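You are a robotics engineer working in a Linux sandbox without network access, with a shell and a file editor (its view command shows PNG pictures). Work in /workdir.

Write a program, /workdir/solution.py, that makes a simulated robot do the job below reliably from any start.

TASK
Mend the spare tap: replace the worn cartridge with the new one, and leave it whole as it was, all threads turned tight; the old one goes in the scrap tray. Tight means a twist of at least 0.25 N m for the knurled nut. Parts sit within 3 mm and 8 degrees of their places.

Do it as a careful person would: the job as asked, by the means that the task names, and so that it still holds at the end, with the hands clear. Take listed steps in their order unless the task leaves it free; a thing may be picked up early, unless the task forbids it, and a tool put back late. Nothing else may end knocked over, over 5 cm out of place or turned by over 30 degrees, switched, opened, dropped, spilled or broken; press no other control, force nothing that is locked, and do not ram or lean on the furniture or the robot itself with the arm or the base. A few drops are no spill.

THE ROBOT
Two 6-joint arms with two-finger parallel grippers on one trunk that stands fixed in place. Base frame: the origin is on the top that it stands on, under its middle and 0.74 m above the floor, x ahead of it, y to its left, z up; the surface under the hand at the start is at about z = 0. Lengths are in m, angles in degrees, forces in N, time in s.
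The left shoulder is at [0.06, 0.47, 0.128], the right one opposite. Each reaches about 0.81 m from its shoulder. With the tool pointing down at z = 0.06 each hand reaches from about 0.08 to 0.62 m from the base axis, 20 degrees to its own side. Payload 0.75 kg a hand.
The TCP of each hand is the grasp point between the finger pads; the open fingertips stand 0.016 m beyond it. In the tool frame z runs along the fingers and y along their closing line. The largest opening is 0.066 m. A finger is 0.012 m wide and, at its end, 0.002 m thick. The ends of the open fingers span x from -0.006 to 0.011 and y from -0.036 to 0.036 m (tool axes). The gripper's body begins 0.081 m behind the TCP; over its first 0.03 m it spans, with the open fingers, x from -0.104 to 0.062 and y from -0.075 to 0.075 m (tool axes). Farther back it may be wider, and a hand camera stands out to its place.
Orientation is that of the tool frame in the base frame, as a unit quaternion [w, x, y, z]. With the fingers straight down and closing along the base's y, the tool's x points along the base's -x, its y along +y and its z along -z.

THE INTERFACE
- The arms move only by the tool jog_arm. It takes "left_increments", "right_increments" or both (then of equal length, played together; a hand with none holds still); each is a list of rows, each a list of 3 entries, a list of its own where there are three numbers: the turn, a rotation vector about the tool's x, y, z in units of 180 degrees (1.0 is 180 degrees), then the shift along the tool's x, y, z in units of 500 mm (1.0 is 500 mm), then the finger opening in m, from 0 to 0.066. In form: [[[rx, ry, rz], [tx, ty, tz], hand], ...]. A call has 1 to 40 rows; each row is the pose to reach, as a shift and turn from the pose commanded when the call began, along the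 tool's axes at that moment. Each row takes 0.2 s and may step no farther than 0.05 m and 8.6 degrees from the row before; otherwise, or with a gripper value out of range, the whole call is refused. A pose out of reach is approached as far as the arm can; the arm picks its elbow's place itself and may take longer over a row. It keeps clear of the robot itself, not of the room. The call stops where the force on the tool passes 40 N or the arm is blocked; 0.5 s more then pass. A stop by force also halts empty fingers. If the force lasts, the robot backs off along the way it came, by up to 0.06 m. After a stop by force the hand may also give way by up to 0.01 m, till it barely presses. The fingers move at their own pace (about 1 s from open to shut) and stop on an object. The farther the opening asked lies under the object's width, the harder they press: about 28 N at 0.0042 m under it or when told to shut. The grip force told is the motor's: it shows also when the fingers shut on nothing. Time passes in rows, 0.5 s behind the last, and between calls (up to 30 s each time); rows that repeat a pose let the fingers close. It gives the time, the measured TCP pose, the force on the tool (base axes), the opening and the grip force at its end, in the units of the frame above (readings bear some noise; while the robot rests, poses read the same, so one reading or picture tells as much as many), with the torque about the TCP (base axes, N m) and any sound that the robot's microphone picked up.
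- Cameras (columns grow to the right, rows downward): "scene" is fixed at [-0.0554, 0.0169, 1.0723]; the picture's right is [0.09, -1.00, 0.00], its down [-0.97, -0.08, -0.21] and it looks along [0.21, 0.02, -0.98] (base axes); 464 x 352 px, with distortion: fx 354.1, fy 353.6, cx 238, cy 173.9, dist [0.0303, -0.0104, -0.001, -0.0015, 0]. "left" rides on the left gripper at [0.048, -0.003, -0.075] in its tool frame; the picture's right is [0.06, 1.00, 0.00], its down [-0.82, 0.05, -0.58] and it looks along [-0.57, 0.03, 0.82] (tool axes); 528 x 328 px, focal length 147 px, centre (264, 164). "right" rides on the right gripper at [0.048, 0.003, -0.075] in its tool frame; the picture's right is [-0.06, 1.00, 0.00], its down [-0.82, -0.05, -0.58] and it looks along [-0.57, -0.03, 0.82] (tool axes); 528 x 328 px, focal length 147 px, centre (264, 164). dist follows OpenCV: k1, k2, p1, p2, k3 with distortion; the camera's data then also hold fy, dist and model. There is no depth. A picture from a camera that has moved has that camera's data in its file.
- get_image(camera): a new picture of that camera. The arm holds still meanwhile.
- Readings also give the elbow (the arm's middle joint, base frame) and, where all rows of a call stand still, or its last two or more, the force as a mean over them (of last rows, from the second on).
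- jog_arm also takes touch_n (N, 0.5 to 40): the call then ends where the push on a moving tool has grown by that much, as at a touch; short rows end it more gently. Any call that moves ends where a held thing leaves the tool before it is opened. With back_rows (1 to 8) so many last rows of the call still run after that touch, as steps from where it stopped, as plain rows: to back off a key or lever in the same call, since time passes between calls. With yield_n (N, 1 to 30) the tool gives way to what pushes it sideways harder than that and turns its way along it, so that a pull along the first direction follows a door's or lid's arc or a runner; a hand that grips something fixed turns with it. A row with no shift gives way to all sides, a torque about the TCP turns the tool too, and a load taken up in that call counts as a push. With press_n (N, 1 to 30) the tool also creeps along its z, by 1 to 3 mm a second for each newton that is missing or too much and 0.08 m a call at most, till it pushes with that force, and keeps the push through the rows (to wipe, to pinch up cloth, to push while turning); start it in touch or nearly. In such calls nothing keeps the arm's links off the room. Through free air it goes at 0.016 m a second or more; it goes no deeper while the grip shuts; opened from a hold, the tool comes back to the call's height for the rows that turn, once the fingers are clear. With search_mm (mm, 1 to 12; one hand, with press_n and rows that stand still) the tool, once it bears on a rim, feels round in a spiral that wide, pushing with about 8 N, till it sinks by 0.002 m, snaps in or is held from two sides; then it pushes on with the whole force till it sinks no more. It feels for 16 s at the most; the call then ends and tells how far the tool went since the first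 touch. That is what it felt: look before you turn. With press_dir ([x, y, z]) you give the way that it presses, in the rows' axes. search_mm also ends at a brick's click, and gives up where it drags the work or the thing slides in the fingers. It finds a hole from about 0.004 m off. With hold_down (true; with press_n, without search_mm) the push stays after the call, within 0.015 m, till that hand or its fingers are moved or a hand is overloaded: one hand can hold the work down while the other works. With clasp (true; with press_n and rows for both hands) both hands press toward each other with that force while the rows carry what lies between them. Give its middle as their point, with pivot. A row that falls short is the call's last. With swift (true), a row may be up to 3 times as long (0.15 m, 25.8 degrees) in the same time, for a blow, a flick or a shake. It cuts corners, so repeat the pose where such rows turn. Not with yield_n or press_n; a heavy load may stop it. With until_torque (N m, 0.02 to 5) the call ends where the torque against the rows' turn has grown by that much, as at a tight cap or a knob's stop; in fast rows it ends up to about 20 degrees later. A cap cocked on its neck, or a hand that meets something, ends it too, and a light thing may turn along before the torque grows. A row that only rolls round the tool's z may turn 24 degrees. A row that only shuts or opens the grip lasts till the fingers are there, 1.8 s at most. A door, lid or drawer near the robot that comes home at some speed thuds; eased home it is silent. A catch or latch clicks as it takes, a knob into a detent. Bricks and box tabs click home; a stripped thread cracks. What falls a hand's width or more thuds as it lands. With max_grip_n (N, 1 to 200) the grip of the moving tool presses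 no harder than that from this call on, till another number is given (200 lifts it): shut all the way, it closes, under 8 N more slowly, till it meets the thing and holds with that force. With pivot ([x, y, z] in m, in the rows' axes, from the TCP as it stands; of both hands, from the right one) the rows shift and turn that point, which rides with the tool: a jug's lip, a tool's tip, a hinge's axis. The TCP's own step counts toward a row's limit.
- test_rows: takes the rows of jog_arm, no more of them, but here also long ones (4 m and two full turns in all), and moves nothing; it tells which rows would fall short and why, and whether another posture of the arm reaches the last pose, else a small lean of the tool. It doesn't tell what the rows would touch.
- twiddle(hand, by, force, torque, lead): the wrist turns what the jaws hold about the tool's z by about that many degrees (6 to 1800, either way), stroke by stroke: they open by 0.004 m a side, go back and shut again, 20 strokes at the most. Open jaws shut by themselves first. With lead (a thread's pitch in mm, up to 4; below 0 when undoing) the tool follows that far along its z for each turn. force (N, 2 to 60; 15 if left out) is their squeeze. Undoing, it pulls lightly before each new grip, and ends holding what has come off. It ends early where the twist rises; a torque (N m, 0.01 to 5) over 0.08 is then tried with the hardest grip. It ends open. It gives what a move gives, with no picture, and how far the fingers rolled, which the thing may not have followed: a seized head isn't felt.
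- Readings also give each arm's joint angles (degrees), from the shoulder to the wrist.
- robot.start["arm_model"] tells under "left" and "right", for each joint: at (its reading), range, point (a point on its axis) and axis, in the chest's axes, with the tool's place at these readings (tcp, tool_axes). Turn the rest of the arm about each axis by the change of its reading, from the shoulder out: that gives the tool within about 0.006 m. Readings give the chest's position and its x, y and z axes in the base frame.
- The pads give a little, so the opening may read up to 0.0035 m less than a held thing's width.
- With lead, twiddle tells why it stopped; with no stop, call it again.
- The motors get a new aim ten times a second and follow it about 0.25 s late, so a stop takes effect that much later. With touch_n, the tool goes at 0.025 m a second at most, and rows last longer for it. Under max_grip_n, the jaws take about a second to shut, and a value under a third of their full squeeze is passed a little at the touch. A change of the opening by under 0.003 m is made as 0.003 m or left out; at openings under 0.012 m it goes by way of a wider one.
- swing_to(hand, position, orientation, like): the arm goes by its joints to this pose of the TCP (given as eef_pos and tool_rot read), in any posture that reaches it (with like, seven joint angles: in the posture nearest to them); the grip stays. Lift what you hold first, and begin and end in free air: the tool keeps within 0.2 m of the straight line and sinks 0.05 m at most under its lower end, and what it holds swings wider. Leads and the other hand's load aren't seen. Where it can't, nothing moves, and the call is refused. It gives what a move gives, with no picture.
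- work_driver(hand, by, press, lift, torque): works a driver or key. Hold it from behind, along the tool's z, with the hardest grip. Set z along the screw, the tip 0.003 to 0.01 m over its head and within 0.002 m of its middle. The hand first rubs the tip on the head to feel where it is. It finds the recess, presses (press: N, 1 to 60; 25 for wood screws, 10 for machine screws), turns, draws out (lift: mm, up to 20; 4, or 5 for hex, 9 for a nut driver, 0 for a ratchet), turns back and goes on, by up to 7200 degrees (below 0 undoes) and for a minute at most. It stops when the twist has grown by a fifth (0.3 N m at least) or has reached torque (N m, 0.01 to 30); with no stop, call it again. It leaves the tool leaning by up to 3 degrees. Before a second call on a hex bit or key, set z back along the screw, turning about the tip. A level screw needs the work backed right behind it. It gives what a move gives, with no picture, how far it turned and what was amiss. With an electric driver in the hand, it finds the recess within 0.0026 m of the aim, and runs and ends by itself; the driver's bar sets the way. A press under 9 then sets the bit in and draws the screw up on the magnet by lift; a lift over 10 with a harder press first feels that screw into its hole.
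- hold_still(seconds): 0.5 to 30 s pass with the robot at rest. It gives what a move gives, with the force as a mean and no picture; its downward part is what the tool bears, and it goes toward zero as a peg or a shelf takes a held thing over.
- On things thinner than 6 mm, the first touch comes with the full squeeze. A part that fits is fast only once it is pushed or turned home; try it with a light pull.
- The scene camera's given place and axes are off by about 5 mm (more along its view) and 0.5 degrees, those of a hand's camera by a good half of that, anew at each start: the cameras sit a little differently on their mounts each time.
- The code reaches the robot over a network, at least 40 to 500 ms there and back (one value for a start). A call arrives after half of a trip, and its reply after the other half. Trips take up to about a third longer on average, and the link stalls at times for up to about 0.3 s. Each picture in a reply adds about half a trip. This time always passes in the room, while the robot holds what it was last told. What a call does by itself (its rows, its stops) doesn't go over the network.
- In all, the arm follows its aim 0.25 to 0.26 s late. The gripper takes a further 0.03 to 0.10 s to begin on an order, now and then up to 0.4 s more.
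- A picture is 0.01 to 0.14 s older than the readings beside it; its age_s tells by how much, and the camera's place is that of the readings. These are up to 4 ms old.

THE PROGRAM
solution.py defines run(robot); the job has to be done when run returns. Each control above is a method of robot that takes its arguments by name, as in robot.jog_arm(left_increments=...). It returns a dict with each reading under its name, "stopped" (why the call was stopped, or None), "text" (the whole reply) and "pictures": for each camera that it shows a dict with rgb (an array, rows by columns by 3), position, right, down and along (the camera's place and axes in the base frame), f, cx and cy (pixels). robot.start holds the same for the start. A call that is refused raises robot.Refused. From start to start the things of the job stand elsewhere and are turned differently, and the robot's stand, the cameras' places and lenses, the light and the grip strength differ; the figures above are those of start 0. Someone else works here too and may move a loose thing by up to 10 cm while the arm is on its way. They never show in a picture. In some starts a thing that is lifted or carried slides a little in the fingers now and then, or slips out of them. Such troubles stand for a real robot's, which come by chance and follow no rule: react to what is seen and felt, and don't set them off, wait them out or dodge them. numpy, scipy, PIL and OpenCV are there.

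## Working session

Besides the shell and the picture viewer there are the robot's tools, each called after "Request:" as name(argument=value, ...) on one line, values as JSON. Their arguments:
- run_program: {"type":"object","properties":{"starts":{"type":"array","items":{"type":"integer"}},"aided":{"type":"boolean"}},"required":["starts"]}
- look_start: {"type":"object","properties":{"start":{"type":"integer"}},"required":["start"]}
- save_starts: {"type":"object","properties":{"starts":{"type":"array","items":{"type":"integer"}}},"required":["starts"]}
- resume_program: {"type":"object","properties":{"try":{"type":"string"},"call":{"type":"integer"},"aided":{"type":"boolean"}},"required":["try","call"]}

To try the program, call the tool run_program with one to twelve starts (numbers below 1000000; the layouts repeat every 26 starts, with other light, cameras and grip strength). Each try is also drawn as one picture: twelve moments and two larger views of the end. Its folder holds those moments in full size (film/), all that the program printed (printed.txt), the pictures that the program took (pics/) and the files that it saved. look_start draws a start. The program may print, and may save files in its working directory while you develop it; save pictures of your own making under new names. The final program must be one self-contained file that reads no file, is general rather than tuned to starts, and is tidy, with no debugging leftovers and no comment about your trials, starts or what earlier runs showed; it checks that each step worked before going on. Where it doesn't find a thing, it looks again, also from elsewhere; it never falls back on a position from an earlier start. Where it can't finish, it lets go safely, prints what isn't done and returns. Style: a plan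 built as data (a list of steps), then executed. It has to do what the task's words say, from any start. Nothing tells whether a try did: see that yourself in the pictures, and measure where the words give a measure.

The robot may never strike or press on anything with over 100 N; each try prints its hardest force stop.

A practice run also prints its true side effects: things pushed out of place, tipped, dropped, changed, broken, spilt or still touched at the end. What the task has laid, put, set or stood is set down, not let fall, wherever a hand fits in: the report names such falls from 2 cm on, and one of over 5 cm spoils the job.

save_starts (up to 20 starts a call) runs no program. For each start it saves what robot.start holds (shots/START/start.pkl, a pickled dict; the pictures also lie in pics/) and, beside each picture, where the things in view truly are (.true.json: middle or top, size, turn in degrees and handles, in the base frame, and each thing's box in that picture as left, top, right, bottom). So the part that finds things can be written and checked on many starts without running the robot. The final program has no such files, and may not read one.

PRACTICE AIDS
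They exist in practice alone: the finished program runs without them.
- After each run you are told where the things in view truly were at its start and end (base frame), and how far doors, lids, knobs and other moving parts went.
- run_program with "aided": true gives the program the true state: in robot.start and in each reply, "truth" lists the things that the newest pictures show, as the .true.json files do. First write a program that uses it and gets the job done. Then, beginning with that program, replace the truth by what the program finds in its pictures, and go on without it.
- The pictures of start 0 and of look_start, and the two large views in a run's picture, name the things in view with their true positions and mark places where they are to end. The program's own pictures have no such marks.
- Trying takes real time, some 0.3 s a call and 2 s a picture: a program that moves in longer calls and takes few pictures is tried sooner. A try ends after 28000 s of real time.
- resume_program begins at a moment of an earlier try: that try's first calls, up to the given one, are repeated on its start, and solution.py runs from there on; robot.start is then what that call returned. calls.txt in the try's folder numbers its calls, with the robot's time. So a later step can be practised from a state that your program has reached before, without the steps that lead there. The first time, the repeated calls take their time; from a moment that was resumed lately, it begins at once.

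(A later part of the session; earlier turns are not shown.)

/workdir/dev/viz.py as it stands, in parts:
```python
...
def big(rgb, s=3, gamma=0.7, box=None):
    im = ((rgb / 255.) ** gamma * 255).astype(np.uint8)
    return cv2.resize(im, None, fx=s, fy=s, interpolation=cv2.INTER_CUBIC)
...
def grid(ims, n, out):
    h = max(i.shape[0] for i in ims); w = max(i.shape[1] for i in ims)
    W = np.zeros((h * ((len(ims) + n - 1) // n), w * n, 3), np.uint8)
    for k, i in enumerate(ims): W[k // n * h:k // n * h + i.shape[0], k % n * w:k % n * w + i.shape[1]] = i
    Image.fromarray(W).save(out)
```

View /workdir/tmp/a.png

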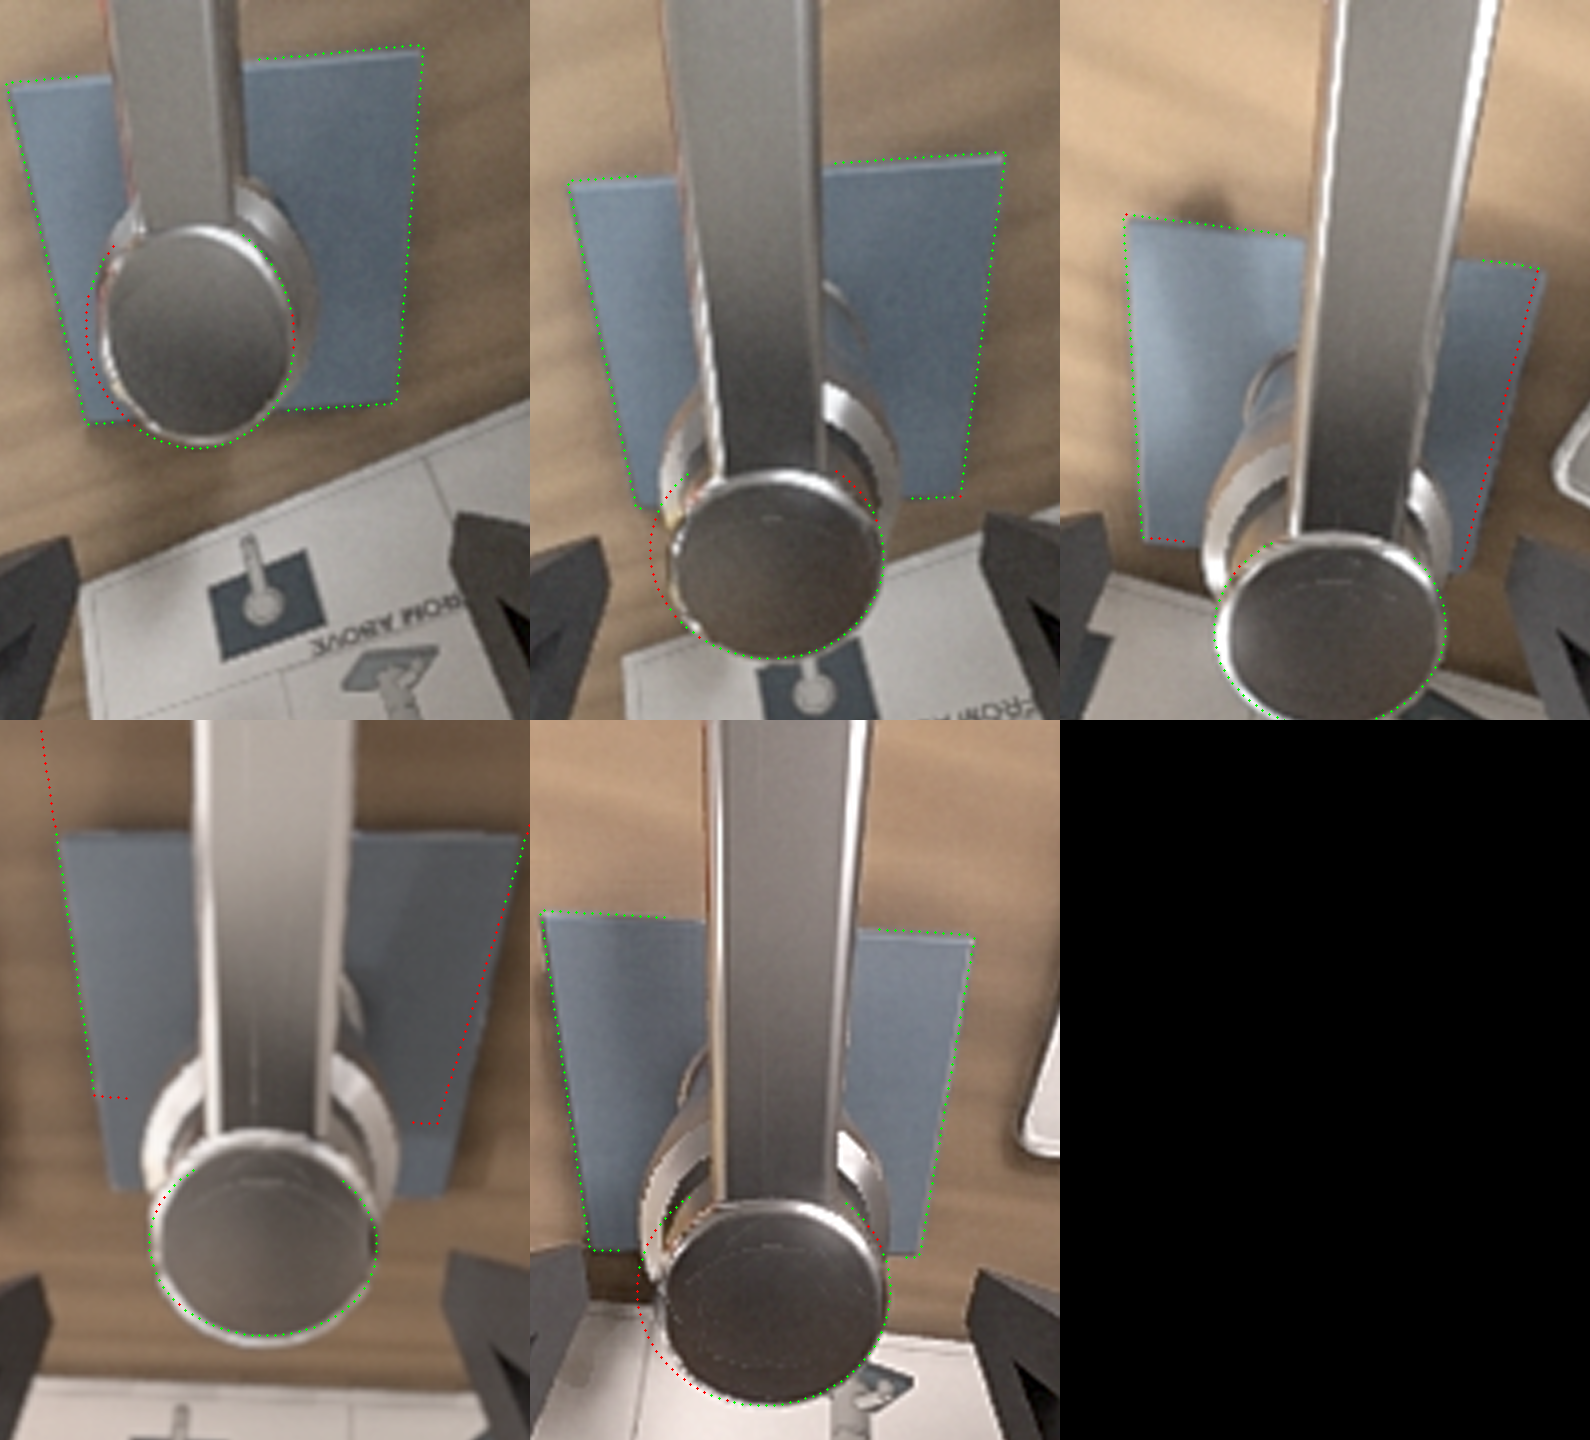

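```bash
cd /workdir && ls . dev tmp runs && cat dev/lib0.py dev/kin.py dev/arm.py
```

```text
.:
dev
pics
runs
shots
solution.py
start0
tmp

dev:
arm.py
e1.py
e2.py
e3.py
e4.py
e5.py
e6.py
e7.py
e8.py
fit0.py
kin.py
lib0.py
model0.py
viz.py

runs:
002_start1
004_start0
005_start0
006_start0
007_start0
008_start0
009_start0
010_start0
011_start0
011_start12
011_start23
011_start5
012_start0

tmp:
a.png
b.png
f1.py
hands.png
k1.py
k2.py
o1.py
o2.py
scenes0.png
scenes1.png
scenes2.png
import math, time, json, pickle
import numpy as np
from scipy.spatial.transform import Rotation as Rot
from PIL import Image

DOWN = np.array([[-1., 0, 0], [0, 1, 0], [0, 0, -1]])
def qmat(q): return Rot.from_quat([q[1], q[2], q[3], q[0]]).as_matrix()
def rz(d): return Rot.from_euler('z', d, degrees=True).as_matrix()
def ry(d): return Rot.from_euler('y', d, degrees=True).as_matrix()
def rx(d): return Rot.from_euler('x', d, degrees=True).as_matrix()
def down(yaw=0, pitch=0): return rz(yaw) @ ry(-pitch) @ DOWN

class Bot:
    def __init__(s, robot):
        s.r = robot; s.last = robot.start; s.open = {'left': robot.start.get('left_width', .066), 'right': robot.start.get('right_width', .066)}
        s.open = {k: min(.066, v) for k, v in s.open.items()}
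        s.log = []
    def pose(s, h):
        return np.array(s.last[h + '_eef_pos']), qmat(s.last[h + '_tool_rot'])
    def take(s, r, verbose=False):
        s.last = {**s.last, **r}
        if verbose: print(r['text'])
        return r
    def brief(s, h, tag=''):
        p, R = s.pose(h); L = s.last
        e = Rot.from_matrix(R @ DOWN.T).as_euler('xyz', degrees=True)
        print(tag, 't=%.1f' % L['clock'], h, np.round(p * 1000, 1), np.round(e, 1), 'F', L[h + '_force'], 'T', L[h + '_ft_torque'], 'w', L[h + '_width'], 'g', L[h + '_grip_force'], 'stop', L.get('stopped'))
    def rel(s, h, dp, dR=None, w=None, step=.04, astep=7, hold=0, n=None, verbose=False, **kw):
        p, R = s.pose(h)
        if w is not None: s.open[h] = w
        t = R.T @ np.asarray(dp, float)
        rv = np.zeros(3) if dR is None else Rot.from_matrix(R.T @ dR @ R).as_rotvec()
        if n is None: n = max(1, math.ceil(np.linalg.norm(t) / step), math.ceil(np.degrees(np.linalg.norm(rv)) / astep))
        rows = [[list(rv * (i / n) / math.pi), list(t * (i / n) / .5), s.open[h]] for i in range(1, n + 1)]
        rows += [rows[-1]] * hold
        return s.take(s.r.jog_arm(**{h + '_increments': rows}, **kw), verbose)
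    def go(s, h, pos, R=None, **kw):
        p, R0 = s.pose(h)
        return s.rel(h, np.asarray(pos) - p, None if R is None else R @ R0.T, **kw)
    def pic(s, cam, name):
        r = s.r.get_image(camera=cam)
        P = r['pictures'][cam]
        d = {'pic': P, 'read': {k: v for k, v in {**s.last, **r}.items() if k not in ('pictures', 'arm_model')}}
        pickle.dump(d, open(name + '.pkl', 'wb'))
        Image.fromarray(P['rgb']).save(name + '.png')
        return r
class Kin:
    def __init__(s, model, chest):
        keep = [0, 1, 3, 4, 5, 6]
        s.at = np.radians(np.array(model['at'])[keep])
        s.pt = np.array(model['point'])[keep] + chest
        s.ax = np.array(model['axis'])[keep]; s.ax /= np.linalg.norm(s.ax, axis=1)[:, None]
        s.tcp = np.array(model['tcp']) + chest
        s.R0 = Rot.from_matrix(np.array(model['tool_axes']).T).as_matrix()
        s.keep = keep
    def fk(s, q):
        R = np.eye(3); t = np.zeros(3); P = []; A = []
        for j in range(6):
            P.append(R @ s.pt[j] + t); A.append(R @ s.ax[j])
            Q = Rot.from_rotvec(s.ax[j] * (q[j] - s.at[j])).as_matrix()
            t = t + R @ (s.pt[j] - Q @ s.pt[j]); R = R @ Q
        p = R @ s.tcp + t; A = np.array(A)
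        return p, R @ s.R0, np.vstack([np.cross(A, p - np.array(P)).T, A.T])
    def ik(s, p, R, q):
        q = np.array(q, float)
        for _ in range(30):
            p0, R0, J = s.fk(q)
            e = np.r_[p - p0, Rot.from_matrix(R @ R0.T).as_rotvec()]
            if np.abs(e).max() < 1e-7: break
            d = np.linalg.solve(J.T @ J + 1e-6 * np.eye(6), J.T @ e)
            q += d * min(1, .3 / np.abs(d).max())
        return q
class Arm:
    BAND = np.radians([.08, .7, .35, .03, .0, .1])
    def __init__(s, robot, h, model=None):
        s.r = robot; s.h = h; st = robot.start
        s.kin = Kin((model or st['arm_model'])[h], np.array([0, 0, .128]))
        s.lag = np.zeros(6); s.open = min(.066, st[h + '_width']); s.read(st)
    def read(s, r):
        h = s.h; s.last = r
        s.p = np.array(r[h + '_eef_pos']); s.R = qmat(r[h + '_tool_rot'])
        s.q = s.kin.ik(s.p, s.R, np.radians(np.array(r[h + '_joint angles'])[s.kin.keep]))
        s.width = r[h + '_width']; s.F = np.array(r[h + '_force'])
    def brief(s, tag=''):
        L = s.last; h = s.h
        e = Rot.from_matrix(s.R @ DOWN.T).as_euler('xyz', degrees=True)
        extra = [l for l in L['text'].split('\n') if not l.startswith(('left_', 'right_', 'chest', 'clock', 'right joints', 'left joints'))]
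        print(tag, 't=%.1f' % L['clock'], h[0], np.round(s.p * 1000, 1), np.round(e, 1), 'F', L[h + '_force'], 'T', L[h + '_ft_torque'], 'w', L[h + '_width'], 'g', L[h + '_grip_force'], extra or '')
    def go(s, p=None, R=None, w=None, step=.028, astep=6, hold=1, comp=1., **kw):
        p = s.p if p is None else np.asarray(p, float); R = s.R if R is None else R
        if w is not None: s.open = w
        rv = Rot.from_matrix(R @ s.R.T).as_rotvec()
        n = max(1, math.ceil(np.linalg.norm(p - s.p) / step), math.ceil(np.degrees(np.linalg.norm(rv)) / astep))
        q = s.q; lag = s.lag.copy(); p0, R0, _ = s.kin.fk(q + lag); rows = []; ref = q.copy()
        for i in range(1, n + 1):
            q = s.kin.ik(s.p + (p - s.p) * i / n, Rot.from_rotvec(rv * i / n).as_matrix() @ s.R, q)
            moved = np.abs(q - ref) > np.radians(.06)
            if comp: lag = np.where(moved, np.sign(q - ref) * s.BAND * comp, lag)
            ref = np.where(moved, q, ref)
            p1, R1, _ = s.kin.fk(q + lag)
            rows.append([list(Rot.from_matrix(R0.T @ R1).as_rotvec() / math.pi), list(R0.T @ (p1 - p0) / .5), s.open])
        rows += [rows[-1]] * hold
        r = s.r.jog_arm(**{s.h + '_increments': rows}, **kw)
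        s.read(r)
        s.lag = np.clip(q + lag - s.q, -s.BAND, s.BAND)
        return r
    def fine(s, p, R, tol=.0007, n=4, **kw):
        for _ in range(n):
            s.go(p, R, **kw)
            if np.linalg.norm((s.p - p) * [1, 1, .6]) < tol: break
    def line(s, xy, z, R, dz=.004, tag=None, **kw):
        while abs(s.p[2] - z) > .0012:
            d = np.clip(z - s.p[2], -dz, dz)
            r = s.rel(np.r_[(np.asarray(xy)[:2] - s.p[:2]) * .5, d], **kw)
            if tag: s.brief(tag)
            if r['stopped']: return r
    def rel(s, d, n=1, turn=0, hold=0, **kw):
        t = s.R.T @ np.asarray(d)
        rows = [[[0, 0, turn / 180 * i / n], list(t * i / n / .5), s.open] for i in range(1, n + 1)]
        rows += [rows[-1]] * hold
        q = s.kin.ik(s.p + d, s.R, s.q)
        r = s.r.jog_arm(**{s.h + '_increments': rows}, **kw); s.read(r)
        s.lag = np.clip(q + s.lag - s.q, -s.BAND, s.BAND)
        return r
    def grip(s, w, hold=0, **kw):
        s.open = w
        r = s.r.jog_arm(**{s.h + '_increments': [[[0, 0, 0], [0, 0, 0], w]] * (1 + hold)}, **kw); s.read(r); return r
    def pic(s, name, cam=None):
        r = s.r.get_image(camera=cam or s.h)
        P = r['pictures'][cam or s.h]
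        d = {'pic': P, 'read': {k: v for k, v in {**s.last, **r}.items() if k not in ('pictures', 'arm_model')}}
        pickle.dump(d, open(name + '.pkl', 'wb'))
        Image.fromarray(P['rgb']).save(name + '.png')
        return r
def truth(r, *names):
    for t in r.get('truth', []):
        if not names or any(n in t['name'] for n in names): print('   TRUTH', {k: v for k, v in t.items() if k != 'box'})
np.set_printoptions(precision=2, suppress=True, linewidth=200)
```

```bash
cd /workdir && cat dev/fit0.py dev/viz.py tmp/f1.py; cat dev/e8.py
```

```text
import numpy as np, cv2, math
from scipy.spatial.transform import Rotation as Rot
def turn(v): return Rot.from_rotvec(v).as_matrix()
def rz(d): return Rot.from_euler('z', d, degrees=True).as_matrix()
def ring(r, z, n=40):
    a = np.arange(n) * 2 * np.pi / n
    return np.c_[r * np.cos(a), r * np.sin(a), np.full(n, z)]
def lathe(*rz_): return np.vstack([ring(r, z) for r, z in rz_])
def box(x, y, z): return np.array([[a, b, c] for a in x for b in y for c in z], float)

class Shot:
    def __init__(s, pic):
        s.pic = pic; s.rgb = pic['rgb']
        im = cv2.GaussianBlur(pic['rgb'].astype(np.float32), (0, 0), .6)
        r, g, b = cv2.split(im)
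        s.planes = np.dstack([(b - r) / (b + r + 12), (r - g) / (r + g + 12), (g - b) / (g + b + 12), np.sqrt((r + g + b) / 765)])
        s.R = np.array([pic['right'], pic['down'], pic['along']]).T; s.R = Rot.from_matrix(s.R).as_matrix()
        s.c = np.array(pic['position']); s.f = pic['f']; s.mid = np.array([pic['cx'], pic['cy']]) - .5
    def px(s, Y): return s.f * Y[..., :2] / np.maximum(Y[..., 2:], 1e-3) + s.mid
    def at(s, uv):
        uv = uv.astype(np.float32)
        return cv2.remap(s.planes, uv[..., 0], uv[..., 1], cv2.INTER_LINEAR, borderMode=cv2.BORDER_REPLICATE)

KINDS = {'blue': ([5, 0, 0, 0], 0), 'any': ([4, 0, 0, 5], 1), 'dark': ([0, 0, 0, -6], 0), 'bright': ([0, 0, 0, 6], 0), 'red': ([0, 5, -3, 0], 0), 'gold': ([0, 0, 5, 0], 0), 'all': ([3, 3, 3, 5], 1)}
def samples(shot, solids, M, gap=2.):
    R, t = M; h, w = shot.rgb.shape[:2]
    cover = np.zeros((h, w), np.uint8); out = []
    for k, (cloud, kind, curves) in list(enumerate(solids))[::-1]:
        uv = shot.px(cloud @ R.T + t).astype(np.float32)
        idx = cv2.convexHull(uv, returnPoints=False)[:, 0]
        for j, (loop, kd) in enumerate(([(cloud[idx], kind)] if kind else []) + list(curves)):
            u = shot.px(loop @ R.T + t); du = np.roll(u, -1, 0) - u
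            L = np.linalg.norm(du, axis=1) + 1e-9; cum = np.r_[0, np.cumsum(L)]
            d = np.arange(gap / 2, min(cum[-1], 3000), gap); i = np.searchsorted(cum, d) - 1; a = ((d - cum[i]) / L[i])[:, None]
            z0 = (loop @ R.T + t)[:, 2:]; z1 = np.roll(z0, -1, 0)
            b = a * z0[i] / (a * z0[i] + (1 - a) * z1[i])
            X = loop[i] * (1 - b) + np.roll(loop, -1, 0)[i] * b; p = u[i] + du[i] * a
            n = np.c_[du[i, 1], -du[i, 0]] / L[i, None] * np.sign((u[:, 0] * du[:, 1] - u[:, 1] * du[:, 0]).sum())
            ok = (p > 2).all(1) & (p < [w - 3, h - 3]).all(1)
            ok[ok] = cover[np.round(p[ok, 1]).astype(int), np.round(p[ok, 0]).astype(int)] == 0
            out.append((X[ok], p[ok], n[ok], np.tile(KINDS[kd][0], (ok.sum(), 1)), np.full(ok.sum(), KINDS[kd][1]), np.full(ok.sum(), k * 10 + j)))
        hull = np.round(np.clip(uv[idx], -2000, 2000)).astype(np.int32)
        cv2.fillConvexPoly(cover, hull, 1); cv2.polylines(cover, [hull], True, 1, 3)
    return [np.concatenate(x) for x in zip(*out)]
def response(shot, p, n, W, unsigned):
    d = (shot.at(p - .8 * n) - shot.at(p + .8 * n)) * W
    return np.where(unsigned, np.linalg.norm(d, axis=-1), d.sum(-1))
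def edges(shot, p, n, W, U, reach):
    s = np.arange(-reach, reach + .01, .25)
    r = response(shot, p[:, None] + n[:, None] * s[:, None], n[:, None], W[:, None], U[:, None])
    peak = (r[:, 1:-1] >= r[:, :-2]) & (r[:, 1:-1] > r[:, 2:])
    k = np.argmax(np.where(peak, r[:, 1:-1] * np.exp(-.5 * (s[1:-1] / reach) ** 2), 0), 1) + 1; i = np.arange(len(p))
    lo = np.maximum(k - 2, 0); hi = np.minimum(k + 2, len(s) - 1)
    a, b, c = r[i, lo], r[i, k], r[i, hi]
    off = s[k] + np.clip(.25 * (a - c) / np.minimum(a - 2 * b + c, -1e-6), -.3, .3)
    return off, np.where(peak[i, k - 1], np.clip(b / .5, 0, 1), 0) ** 2
def shift(shot, p, n, W, U, reach):
    g = np.arange(-reach, reach + .1); g = np.stack(np.meshgrid(g, g), -1).reshape(-1, 2)
    r = np.clip(response(shot, p[None] + g[:, None], n[None], W[None], U[None]), 0, .8).mean(1)
    return g[np.argmax(r)], r.max()
import pickle, numpy as np, cv2, glob, json
from PIL import Image
from scipy.spatial.transform import Rotation as Rot
def load(f):
    d = pickle.load(open(f, 'rb')); return d['pic'], d['read']
def camR(P): return np.array([P['right'], P['down'], P['along']]).T
def proj(P, X, R=None, c=None):
    R = camR(P) if R is None else R; c = P['position'] if c is None else c
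    Y = (np.atleast_2d(X) - c) @ R
    return np.c_[P['f'] * Y[:, 0] / Y[:, 2] + P['cx'], P['f'] * Y[:, 1] / Y[:, 2] + P['cy']]
def rz(d): return Rot.from_euler('z', d, degrees=True).as_matrix()
def circle(c, r, n=48):
    a = np.linspace(0, 2 * np.pi, n + 1); return np.asarray(c) + r * np.c_[np.cos(a), np.sin(a), 0 * a]
def rect(c, sx, sy, yaw, z):
    p = np.array([[-1, -1], [1, -1], [1, 1], [-1, 1], [-1, -1]]) * [sx / 2, sy / 2]
    return np.c_[p, 0 * p[:, 0]] @ rz(yaw).T + [c[0], c[1], z]
def big(rgb, s=3, gamma=0.7, box=None):
    im = ((rgb / 255.) ** gamma * 255).astype(np.uint8)
    return cv2.resize(im, None, fx=s, fy=s, interpolation=cv2.INTER_CUBIC)
def poly(im, uv, s=3, col=(0, 255, 0)):
    cv2.polylines(im, [np.round(((uv + .5) * s - .5) * 16).astype(np.int32)], False, col, 1, cv2.LINE_AA, 4)
def grid(ims, n, out):
    h = max(i.shape[0] for i in ims); w = max(i.shape[1] for i in ims)
    W = np.zeros((h * ((len(ims) + n - 1) // n), w * n, 3), np.uint8)
    for k, i in enumerate(ims): W[k // n * h:k // n * h + i.shape[0], k % n * w:k % n * w + i.shape[1]] = i
    Image.fromarray(W).save(out)
import sys; sys.path.insert(0,'dev')
from viz import load,big,poly,grid,glob,json
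from fit0 import *
np.set_printoptions(precision=2,suppress=True,linewidth=200,floatmode='fixed',sign=' ')
def qmat(q): return Rot.from_quat([q[1], q[2], q[3], q[0]]).as_matrix()
def model(hub_r=.019,hub_z=.189,th=.014):
    return [(box([-.06,.06],[-.075,.075],[0,th]),'blue',[]),
      (np.vstack([ring(.012,.04)+[-.107,0,0],ring(.012,.08)+[-.107,0,0],ring(.012,.06),ring(.012,.04)]),None,[]),
      (lathe((.03,th),(.0265,.156),(.022,.162)),None,[]),
      (lathe((hub_r,.165),(hub_r,hub_z)),None,[(ring(hub_r,hub_z),'any')]),
      (box([-.08,-.017],[-.01,.01],[.18,.19]),None,[])]
def pose(shot,rd,h,x):
    p=np.array(rd[h+'_eef_pos']); D=turn([x[4],x[5],0])
    Rc=D@shot.R; c=p+D@(shot.c-p)
    return Rc.T@rz(np.degrees(x[3])), Rc.T@(x[:3]-c)
def fit(shot,rd,h,sol,x):
    x=x.copy(); x0=x.copy(); sig=np.array([.02,.02,.02,.2,.1,.1])
    for it,reach in enumerate([0,4,3,2,2,1.5,1.5]):
        M=pose(shot,rd,h,x); X,p,n,W,U,I=samples(shot,sol,M)
        if reach==0:
            off=np.zeros(len(p)); w=np.ones(len(p))
            for k in set(I):
                m=I==k; g,sc=shift(shot,p[m],n[m],W[m],U[m],16); off[m]=n[m]@g
        else: off,w=edges(shot,p,n,W,U,reach)
        J=[]
        for j in range(6):
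            y=x.copy(); y[j]+=1e-4; R,t=pose(shot,rd,h,y); J.append(((shot.px(X@R.T+t)-p)*n).sum(1)/1e-4)
        J=np.array(J).T; d=np.zeros(6)
        for k in range(5):
            ww=w/(1+((off-J@d)/(max(reach,1.2)*.3 if reach else 99))**2)
            H=J.T@(J*ww[:,None])/.25+np.diag(sig**-2); d=np.linalg.solve(H,J.T@(ww*off)/.25-(x-x0)/sig**2)
        x+=d
    return x,(p,n,off,w,I),np.sqrt(np.diag(np.linalg.inv(H)))
if __name__=='__main__':
  ims=[]
  for run,pat in (('005_start0','p'),('011_start0','s'),('011_start5','s'),('011_start12','s'),('011_start23','s')):
    print(run)
    for k,f in enumerate(sorted(glob.glob(f'runs/{run}/{pat}*.pkl'))):
        P,rd=load(f); h='left' if run in('011_start5','011_start23') else 'right'
        T={t['name']:t for t in rd['truth']}
        x=np.r_[T['dome cover']['centre'][:2],0,np.radians(T['spare tap']['yaw']+90),0,0]
        s=Shot(P); y,(p,n,off,w,I),sd=fit(s,rd,h,model(),x)
        print(f[-8:],(y-x)[:3]*1000,np.degrees(y-x)[3:],'sd',sd[:3]*1000,np.degrees(sd[3:]),[round(float(np.average(off[I==k],weights=w[I==k]+1e-6)),2) for k in set(I)],np.array(rd[h+'_force']))
        if k==1:
            im=big(P['rgb'],4)
            for q,ww in zip(p,w): cv2.circle(im,tuple(np.round((q+.5)*4-.5).astype(int)),1,(0,255,0) if ww>.3 else (255,0,0),-1)
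            ims.append(im[:720,800:1330])
  grid(ims,3,'tmp/a.png')
def run(robot):
    a = Arm(robot, 'right')
    for k in range(3):
        r = robot.twiddle(hand='right', by=-1080, force=30, lead=-1.5); a.read(r); a.brief()
        r = a.pic('d%d' % k); truth(r, 'tap', 'nut', 'worn', 'ring')
        if a.width < .05: break
```

View /workdir/start0/pics/000_scene.png

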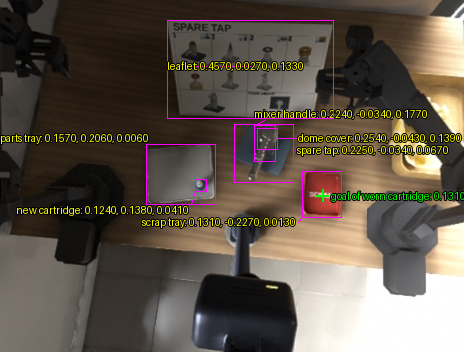

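```bash
cd /workdir && ls start0 start0/pics shots/0 shots/0/pics runs/012_start0 runs/012_start0/* ; cat runs/012_start0/printed.txt; cat runs/012_start0/calls.txt; cat shots/0/pics/*scene*.true.json
```

```text
runs/012_start0/calls.txt
runs/012_start0/d0.pkl
runs/012_start0/d0.png
runs/012_start0/d1.pkl
runs/012_start0/d1.png
runs/012_start0/film.png
runs/012_start0/printed.txt
runs/012_start0/solution.py

runs/012_start0:
calls.txt
d0.pkl
d0.png
d1.pkl
d1.png
film
film.png
pics
printed.txt
solution.py

runs/012_start0/film:
00_117s.png
01_123s.png
02_123s.png
03_130s.png
04_138s.png
05_138s.png
06_189s.png
07_189s.png
08_272s.png
09_319s.png
10_319s.png
11_320s.png

runs/012_start0/pics:
139_right.json
139_right.png
142_right.json
142_right.png

shots/0:
pics
start.pkl

shots/0/pics:
000_left.json
000_left.png
000_left.true.json
000_right.json
000_right.png
000_right.true.json
000_scene.json
000_scene.png
000_scene.true.json

start0:
pics

start0/pics:
000_left.json
000_left.png
000_right.json
000_right.png
000_scene.json
000_scene.png
 t=272.2 r [255.3 -49.7 141.4] [   1.4   -2.5 -141.1] F [-0.7, -2.7, -2.1] T [0.04, -0.06, 0.02] w 0.0658 g 0.2 ['stops so far: 1, the hardest at 47 N', 'fingers rolled: -533.0', 'strokes: 6']
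   TRUTH {'name': 'spare tap', 'centre': [0.233, -0.037, 0.067], 'size': [0.15, 0.179, 0.133], 'yaw': -101.0, 'tilt': 0, 'foot_top_z': [0.0, 0.133]}
   TRUTH {'name': 'limiter ring', 'centre': [0.262, -0.042, 0.156], 'size': [0.028, 0.028, 0.008], 'yaw': 61.0, 'tilt': 0, 'foot_top_z': [0.152, 0.16]}
   TRUTH {'name': 'knurled nut', 'centre': [0.262, -0.042, 0.139], 'size': [0.046, 0.046, 0.025], 'yaw': 62.0, 'tilt': 0, 'foot_top_z': [0.127, 0.152]}
   TRUTH {'name': 'worn cartridge', 'centre': [0.261, -0.042, 0.144], 'size': [0.03, 0.032, 0.074], 'yaw': -100.0, 'tilt': 0, 'foot_top_z': [0.107, 0.181]}
 t=319.2 r [259.7 -42.9 130.2] [-1.2  2.7 37.2] F [0.2, 3.2, 0.1] T [-0.04, -0.02, -0.05] w 0.0494 g 27.6 ['stops so far: 1, the hardest at 47 N', 'fingers rolled: -180.0', 'strokes: 2', 'stopped: the grip shut on nothing']
   TRUTH {'name': 'spare tap', 'centre': [0.233, -0.037, 0.067], 'size': [0.15, 0.179, 0.133], 'yaw': -101.0, 'tilt': 0, 'foot_top_z': [0.0, 0.133]}
   TRUTH {'name': 'limiter ring', 'centre': [0.261, -0.042, 0.156], 'size': [0.028, 0.028, 0.008], 'yaw': -125.0, 'tilt': 0, 'foot_top_z': [0.152, 0.16]}
   TRUTH {'name': 'knurled nut', 'centre': [0.262, -0.042, 0.14], 'size': [0.046, 0.046, 0.025], 'yaw': -124.0, 'tilt': 0, 'foot_top_z': [0.127, 0.152]}
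   TRUTH {'name': 'worn cartridge', 'centre': [0.261, -0.042, 0.144], 'size': [0.03, 0.032, 0.074], 'yaw': -100.0, 'tilt': 0, 'foot_top_z': [0.107, 0.181]}
1 2.1 s jog_arm
2 3.3 s jog_arm
3 4.6 s jog_arm
4 5.8 s jog_arm
5 7.0 s jog_arm
6 8.3 s jog_arm
7 9.5 s jog_arm
8 10.7 s jog_arm
9 11.9 s jog_arm
10 13.2 s jog_arm
11 14.4 s jog_arm
12 15.6 s jog_arm
13 16.9 s jog_arm
14 18.1 s jog_arm
15 19.3 s jog_arm
16 20.6 s jog_arm
17 21.8 s jog_arm
18 23.0 s jog_arm
19 24.2 s jog_arm
20 25.5 s jog_arm
21 26.7 s jog_arm
22 27.9 s jog_arm
23 29.2 s jog_arm
24 29.5 s get_image
25 31.6 s jog_arm
26 31.9 s get_image
27 33.8 s jog_arm
28 35.5 s jog_arm
29 37.1 s jog_arm
30 38.8 s jog_arm
31 40.5 s jog_arm
32 42.1 s jog_arm
33 42.4 s get_image
34 44.0 s jog_arm
35 45.8 s jog_arm
36 48.1 s jog_arm
37 48.4 s get_image
38 50.8 s jog_arm
39 51.1 s get_image
40 52.6 s jog_arm
41 54.2 s jog_arm
42 54.5 s get_image
43 57.0 s jog_arm
44 59.1 s jog_arm
45 59.4 s get_image
46 60.9 s jog_arm
47 61.2 s get_image
48 62.9 s jog_arm
49 63.2 s get_image
50 64.9 s jog_arm
51 66.2 s jog_arm
52 67.4 s jog_arm
53 68.7 s jog_arm
54 69.9 s jog_arm
55 71.3 s jog_arm
56 71.7 s get_image
57 73.9 s jog_arm
58 74.2 s get_image
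59 76.1 s jog_arm
60 77.8 s jog_arm
61 79.4 s jog_arm
62 81.0 s jog_arm
63 83.9 s jog_arm
64 84.2 s get_image
65 87.2 s jog_arm
66 89.7 s jog_arm
67 91.7 s jog_arm
68 92.9 s jog_arm
69 93.3 s get_image
70 95.3 s jog_arm
71 95.7 s get_image
72 98.0 s jog_arm
73 100.7 s jog_arm
74 101.0 s get_image
75 102.8 s jog_arm
76 103.1 s get_image
77 104.6 s jog_arm
78 105.8 s jog_arm
79 107.1 s jog_arm
80 108.3 s jog_arm
81 108.7 s get_image
82 111.0 s jog_arm
83 111.3 s get_image
84 113.3 s jog_arm
85 114.9 s jog_arm
86 116.5 s jog_arm
87 118.2 s jog_arm
88 120.0 s jog_arm
89 120.3 s get_image
90 123.5 s jog_arm
91 125.9 s jog_arm
92 128.1 s jog_arm
93 129.6 s jog_arm
94 130.0 s get_image
95 131.7 s jog_arm
96 132.1 s get_image
97 134.6 s jog_arm
98 137.5 s jog_arm
99 137.9 s get_image
100 139.6 s jog_arm
101 140.9 s jog_arm
102 141.2 s get_image
103 142.9 s jog_arm
104 143.3 s get_image
105 189.3 s twiddle
106 272.2 s twiddle
107 272.6 s get_image
108 319.2 s twiddle
109 319.5 s get_image
{"time_s": 0.0, "things": [{"name": "spare tap", "centre": [0.225, -0.034, 0.067], "size": [0.15, 0.179, 0.133], "yaw": -106.0, "tilt": 0, "foot_top_z": [0.0, 0.133], "box": [234, 124, 293, 182]}, {"name": "new cartridge", "centre": [0.124, 0.138, 0.041], "size": [0.03, 0.032, 0.074], "yaw": -79.0, "tilt": 0, "foot_top_z": [0.004, 0.078], "box": [195, 179, 206, 191]}, {"name": "mixer handle", "centre": [0.224, -0.034, 0.177], "size": [0.038, 0.099, 0.024], "yaw": -106.0, "tilt": 3, "foot_top_z": [0.162, 0.191], "box": [254, 125, 275, 161]}, {"name": "dome cover", "centre": [0.254, -0.043, 0.139], "size": [0.053, 0.053, 0.047], "yaw": -106.0, "tilt": 0, "foot_top_z": [0.115, 0.162], "box": [257, 128, 277, 149]}, {"name": "scrap tray", "top": [0.131, -0.227, 0.004], "size": [0.104, 0.124], "yaw":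 -89.0}, {"name": "scrap tray", "centre": [0.131, -0.227, 0.013], "size": [0.11, 0.13, 0.025], "yaw": -89.0, "tilt": 0, "foot_top_z": [0.0, 0.025], "box": [302, 171, 341, 217]}, {"name": "leaflet", "centre": [0.457, 0.027, 0.133], "size": [0.42, 0.193, 0.265], "yaw": -86.0, "tilt": 0, "foot_top_z": [0.0, 0.265], "box": [167, 20, 333, 118]}, {"name": "parts tray", "centre": [0.157, 0.206, 0.006], "size": [0.2, 0.17, 0.012], "yaw": -79.0, "tilt": 0, "foot_top_z": [0.0, 0.012], "box": [146, 144, 215, 204]}]}
```

View /workdir/runs/012_start0/film.png

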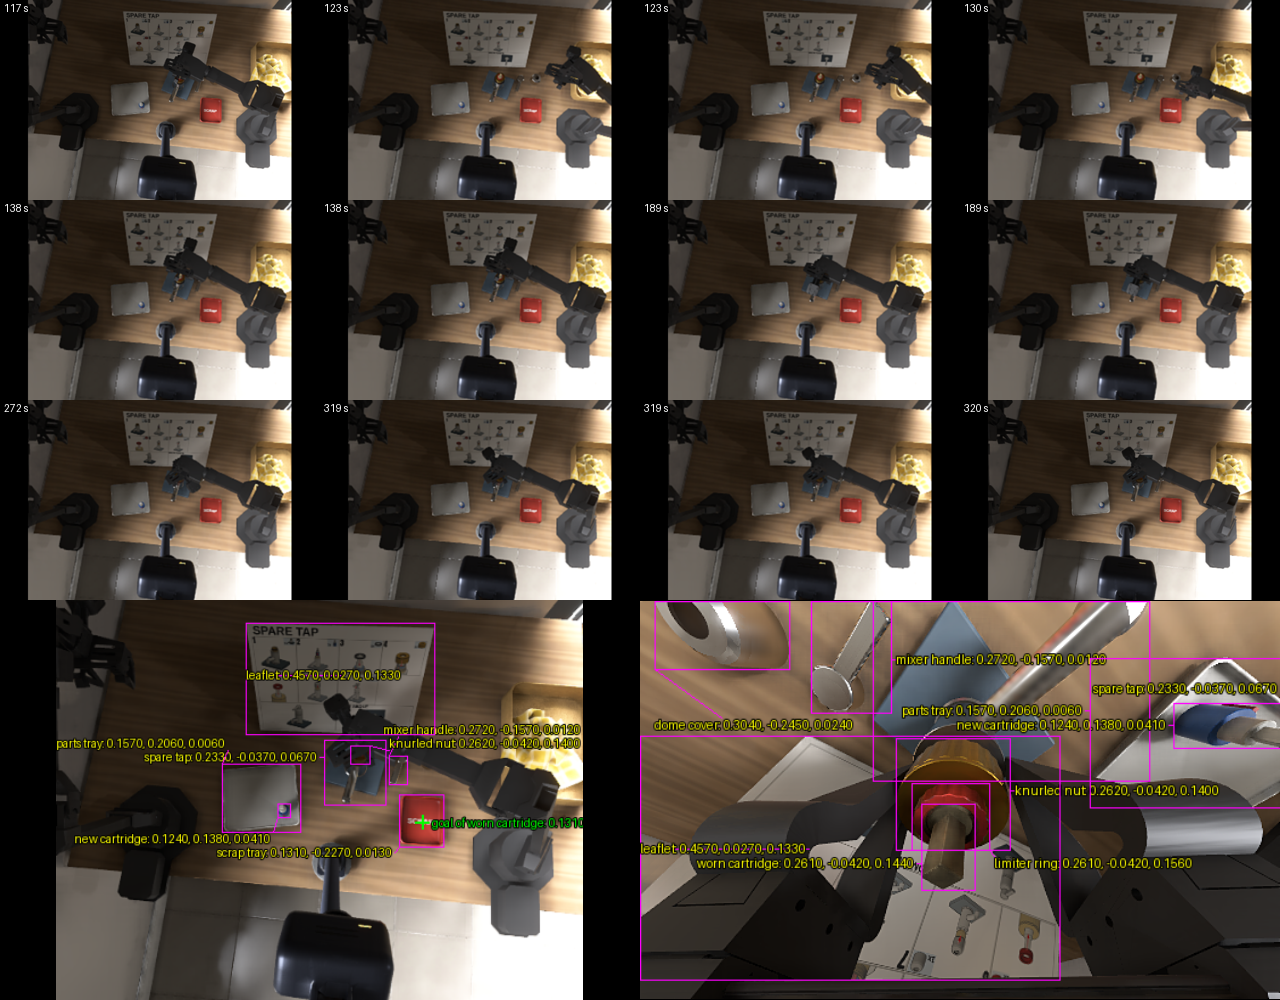

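```bash
cd /workdir && cat > tmp/v.py <<'E'
import sys; sys.path.insert(0,'dev')
from viz import *
out=sys.argv[1]; n=int(sys.argv[2]); s=int(sys.argv[3]); box=[int(x) for x in sys.argv[4].split(',')]
ims=[]
for f in sys.argv[5:]:
    rgb=np.array(Image.open(f).convert('RGB'))
    ims.append(big(np.ascontiguousarray(rgb[box[1]:box[3],box[0]:box[2]]),s))
    cv2.putText(ims[-1],f[-22:],(3,14),0,.5,(255,255,0),1)
grid(ims,n,out)
E
python tmp/v.py tmp/a.png 3 3 170,20,360,200 runs/005_start0/p1.png runs/007_start0/a*.png runs/009_start0/b*.png | head; ls runs/00[6-9]_start0 runs/010_start0; python -c "
from PIL import Image; print(Image.open('/workdir/tmp/a.png').size)"
```

```text
runs/006_start0:
calls.txt
film
film.png
h0.pkl
h0.png
h1.pkl
h1.png
h2.pkl
h2.png
h3.pkl
h3.png
pics
printed.txt
solution.py

runs/007_start0:
a0.pkl
a0.png
a1.pkl
a1.png
a2.pkl
a2.png
calls.txt
film
film.png
pics
printed.txt
solution.py

runs/008_start0:
a3.pkl
a3.png
a4.pkl
a4.png
a5.pkl
a5.png
a6.pkl
a6.png
a7.pkl
a7.png
a8.pkl
a8.png
a9.pkl
a9.png
calls.txt
film
film.png
pics
printed.txt
solution.py

runs/009_start0:
b0.pkl
b0.png
b1.pkl
b1.png
b2.pkl
b2.png
b3.pkl
b3.png
b4.pkl
b4.png
b5.pkl
b5.png
b6.pkl
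b6.png
b7.pkl
b7.png
calls.txt
film
film.png
pics
printed.txt
solution.py

runs/010_start0:
c0.pkl
c0.png
c1.pkl
c1.png
c2.pkl
c2.png
c3.pkl
c3.png
c4.pkl
c4.png
c5.pkl
c5.png
c6.pkl
c6.png
calls.txt
film
film.png
pics
printed.txt
solution.py
(1710, 2160)
```

```bash
cd /workdir && python tmp/v.py tmp/a.png 3 3 170,10,360,170 runs/005_start0/p1.png runs/007_start0/a[12].png runs/009_start0/b[0457].png runs/010_start0/c[03].png
```

```text
(no output)
```

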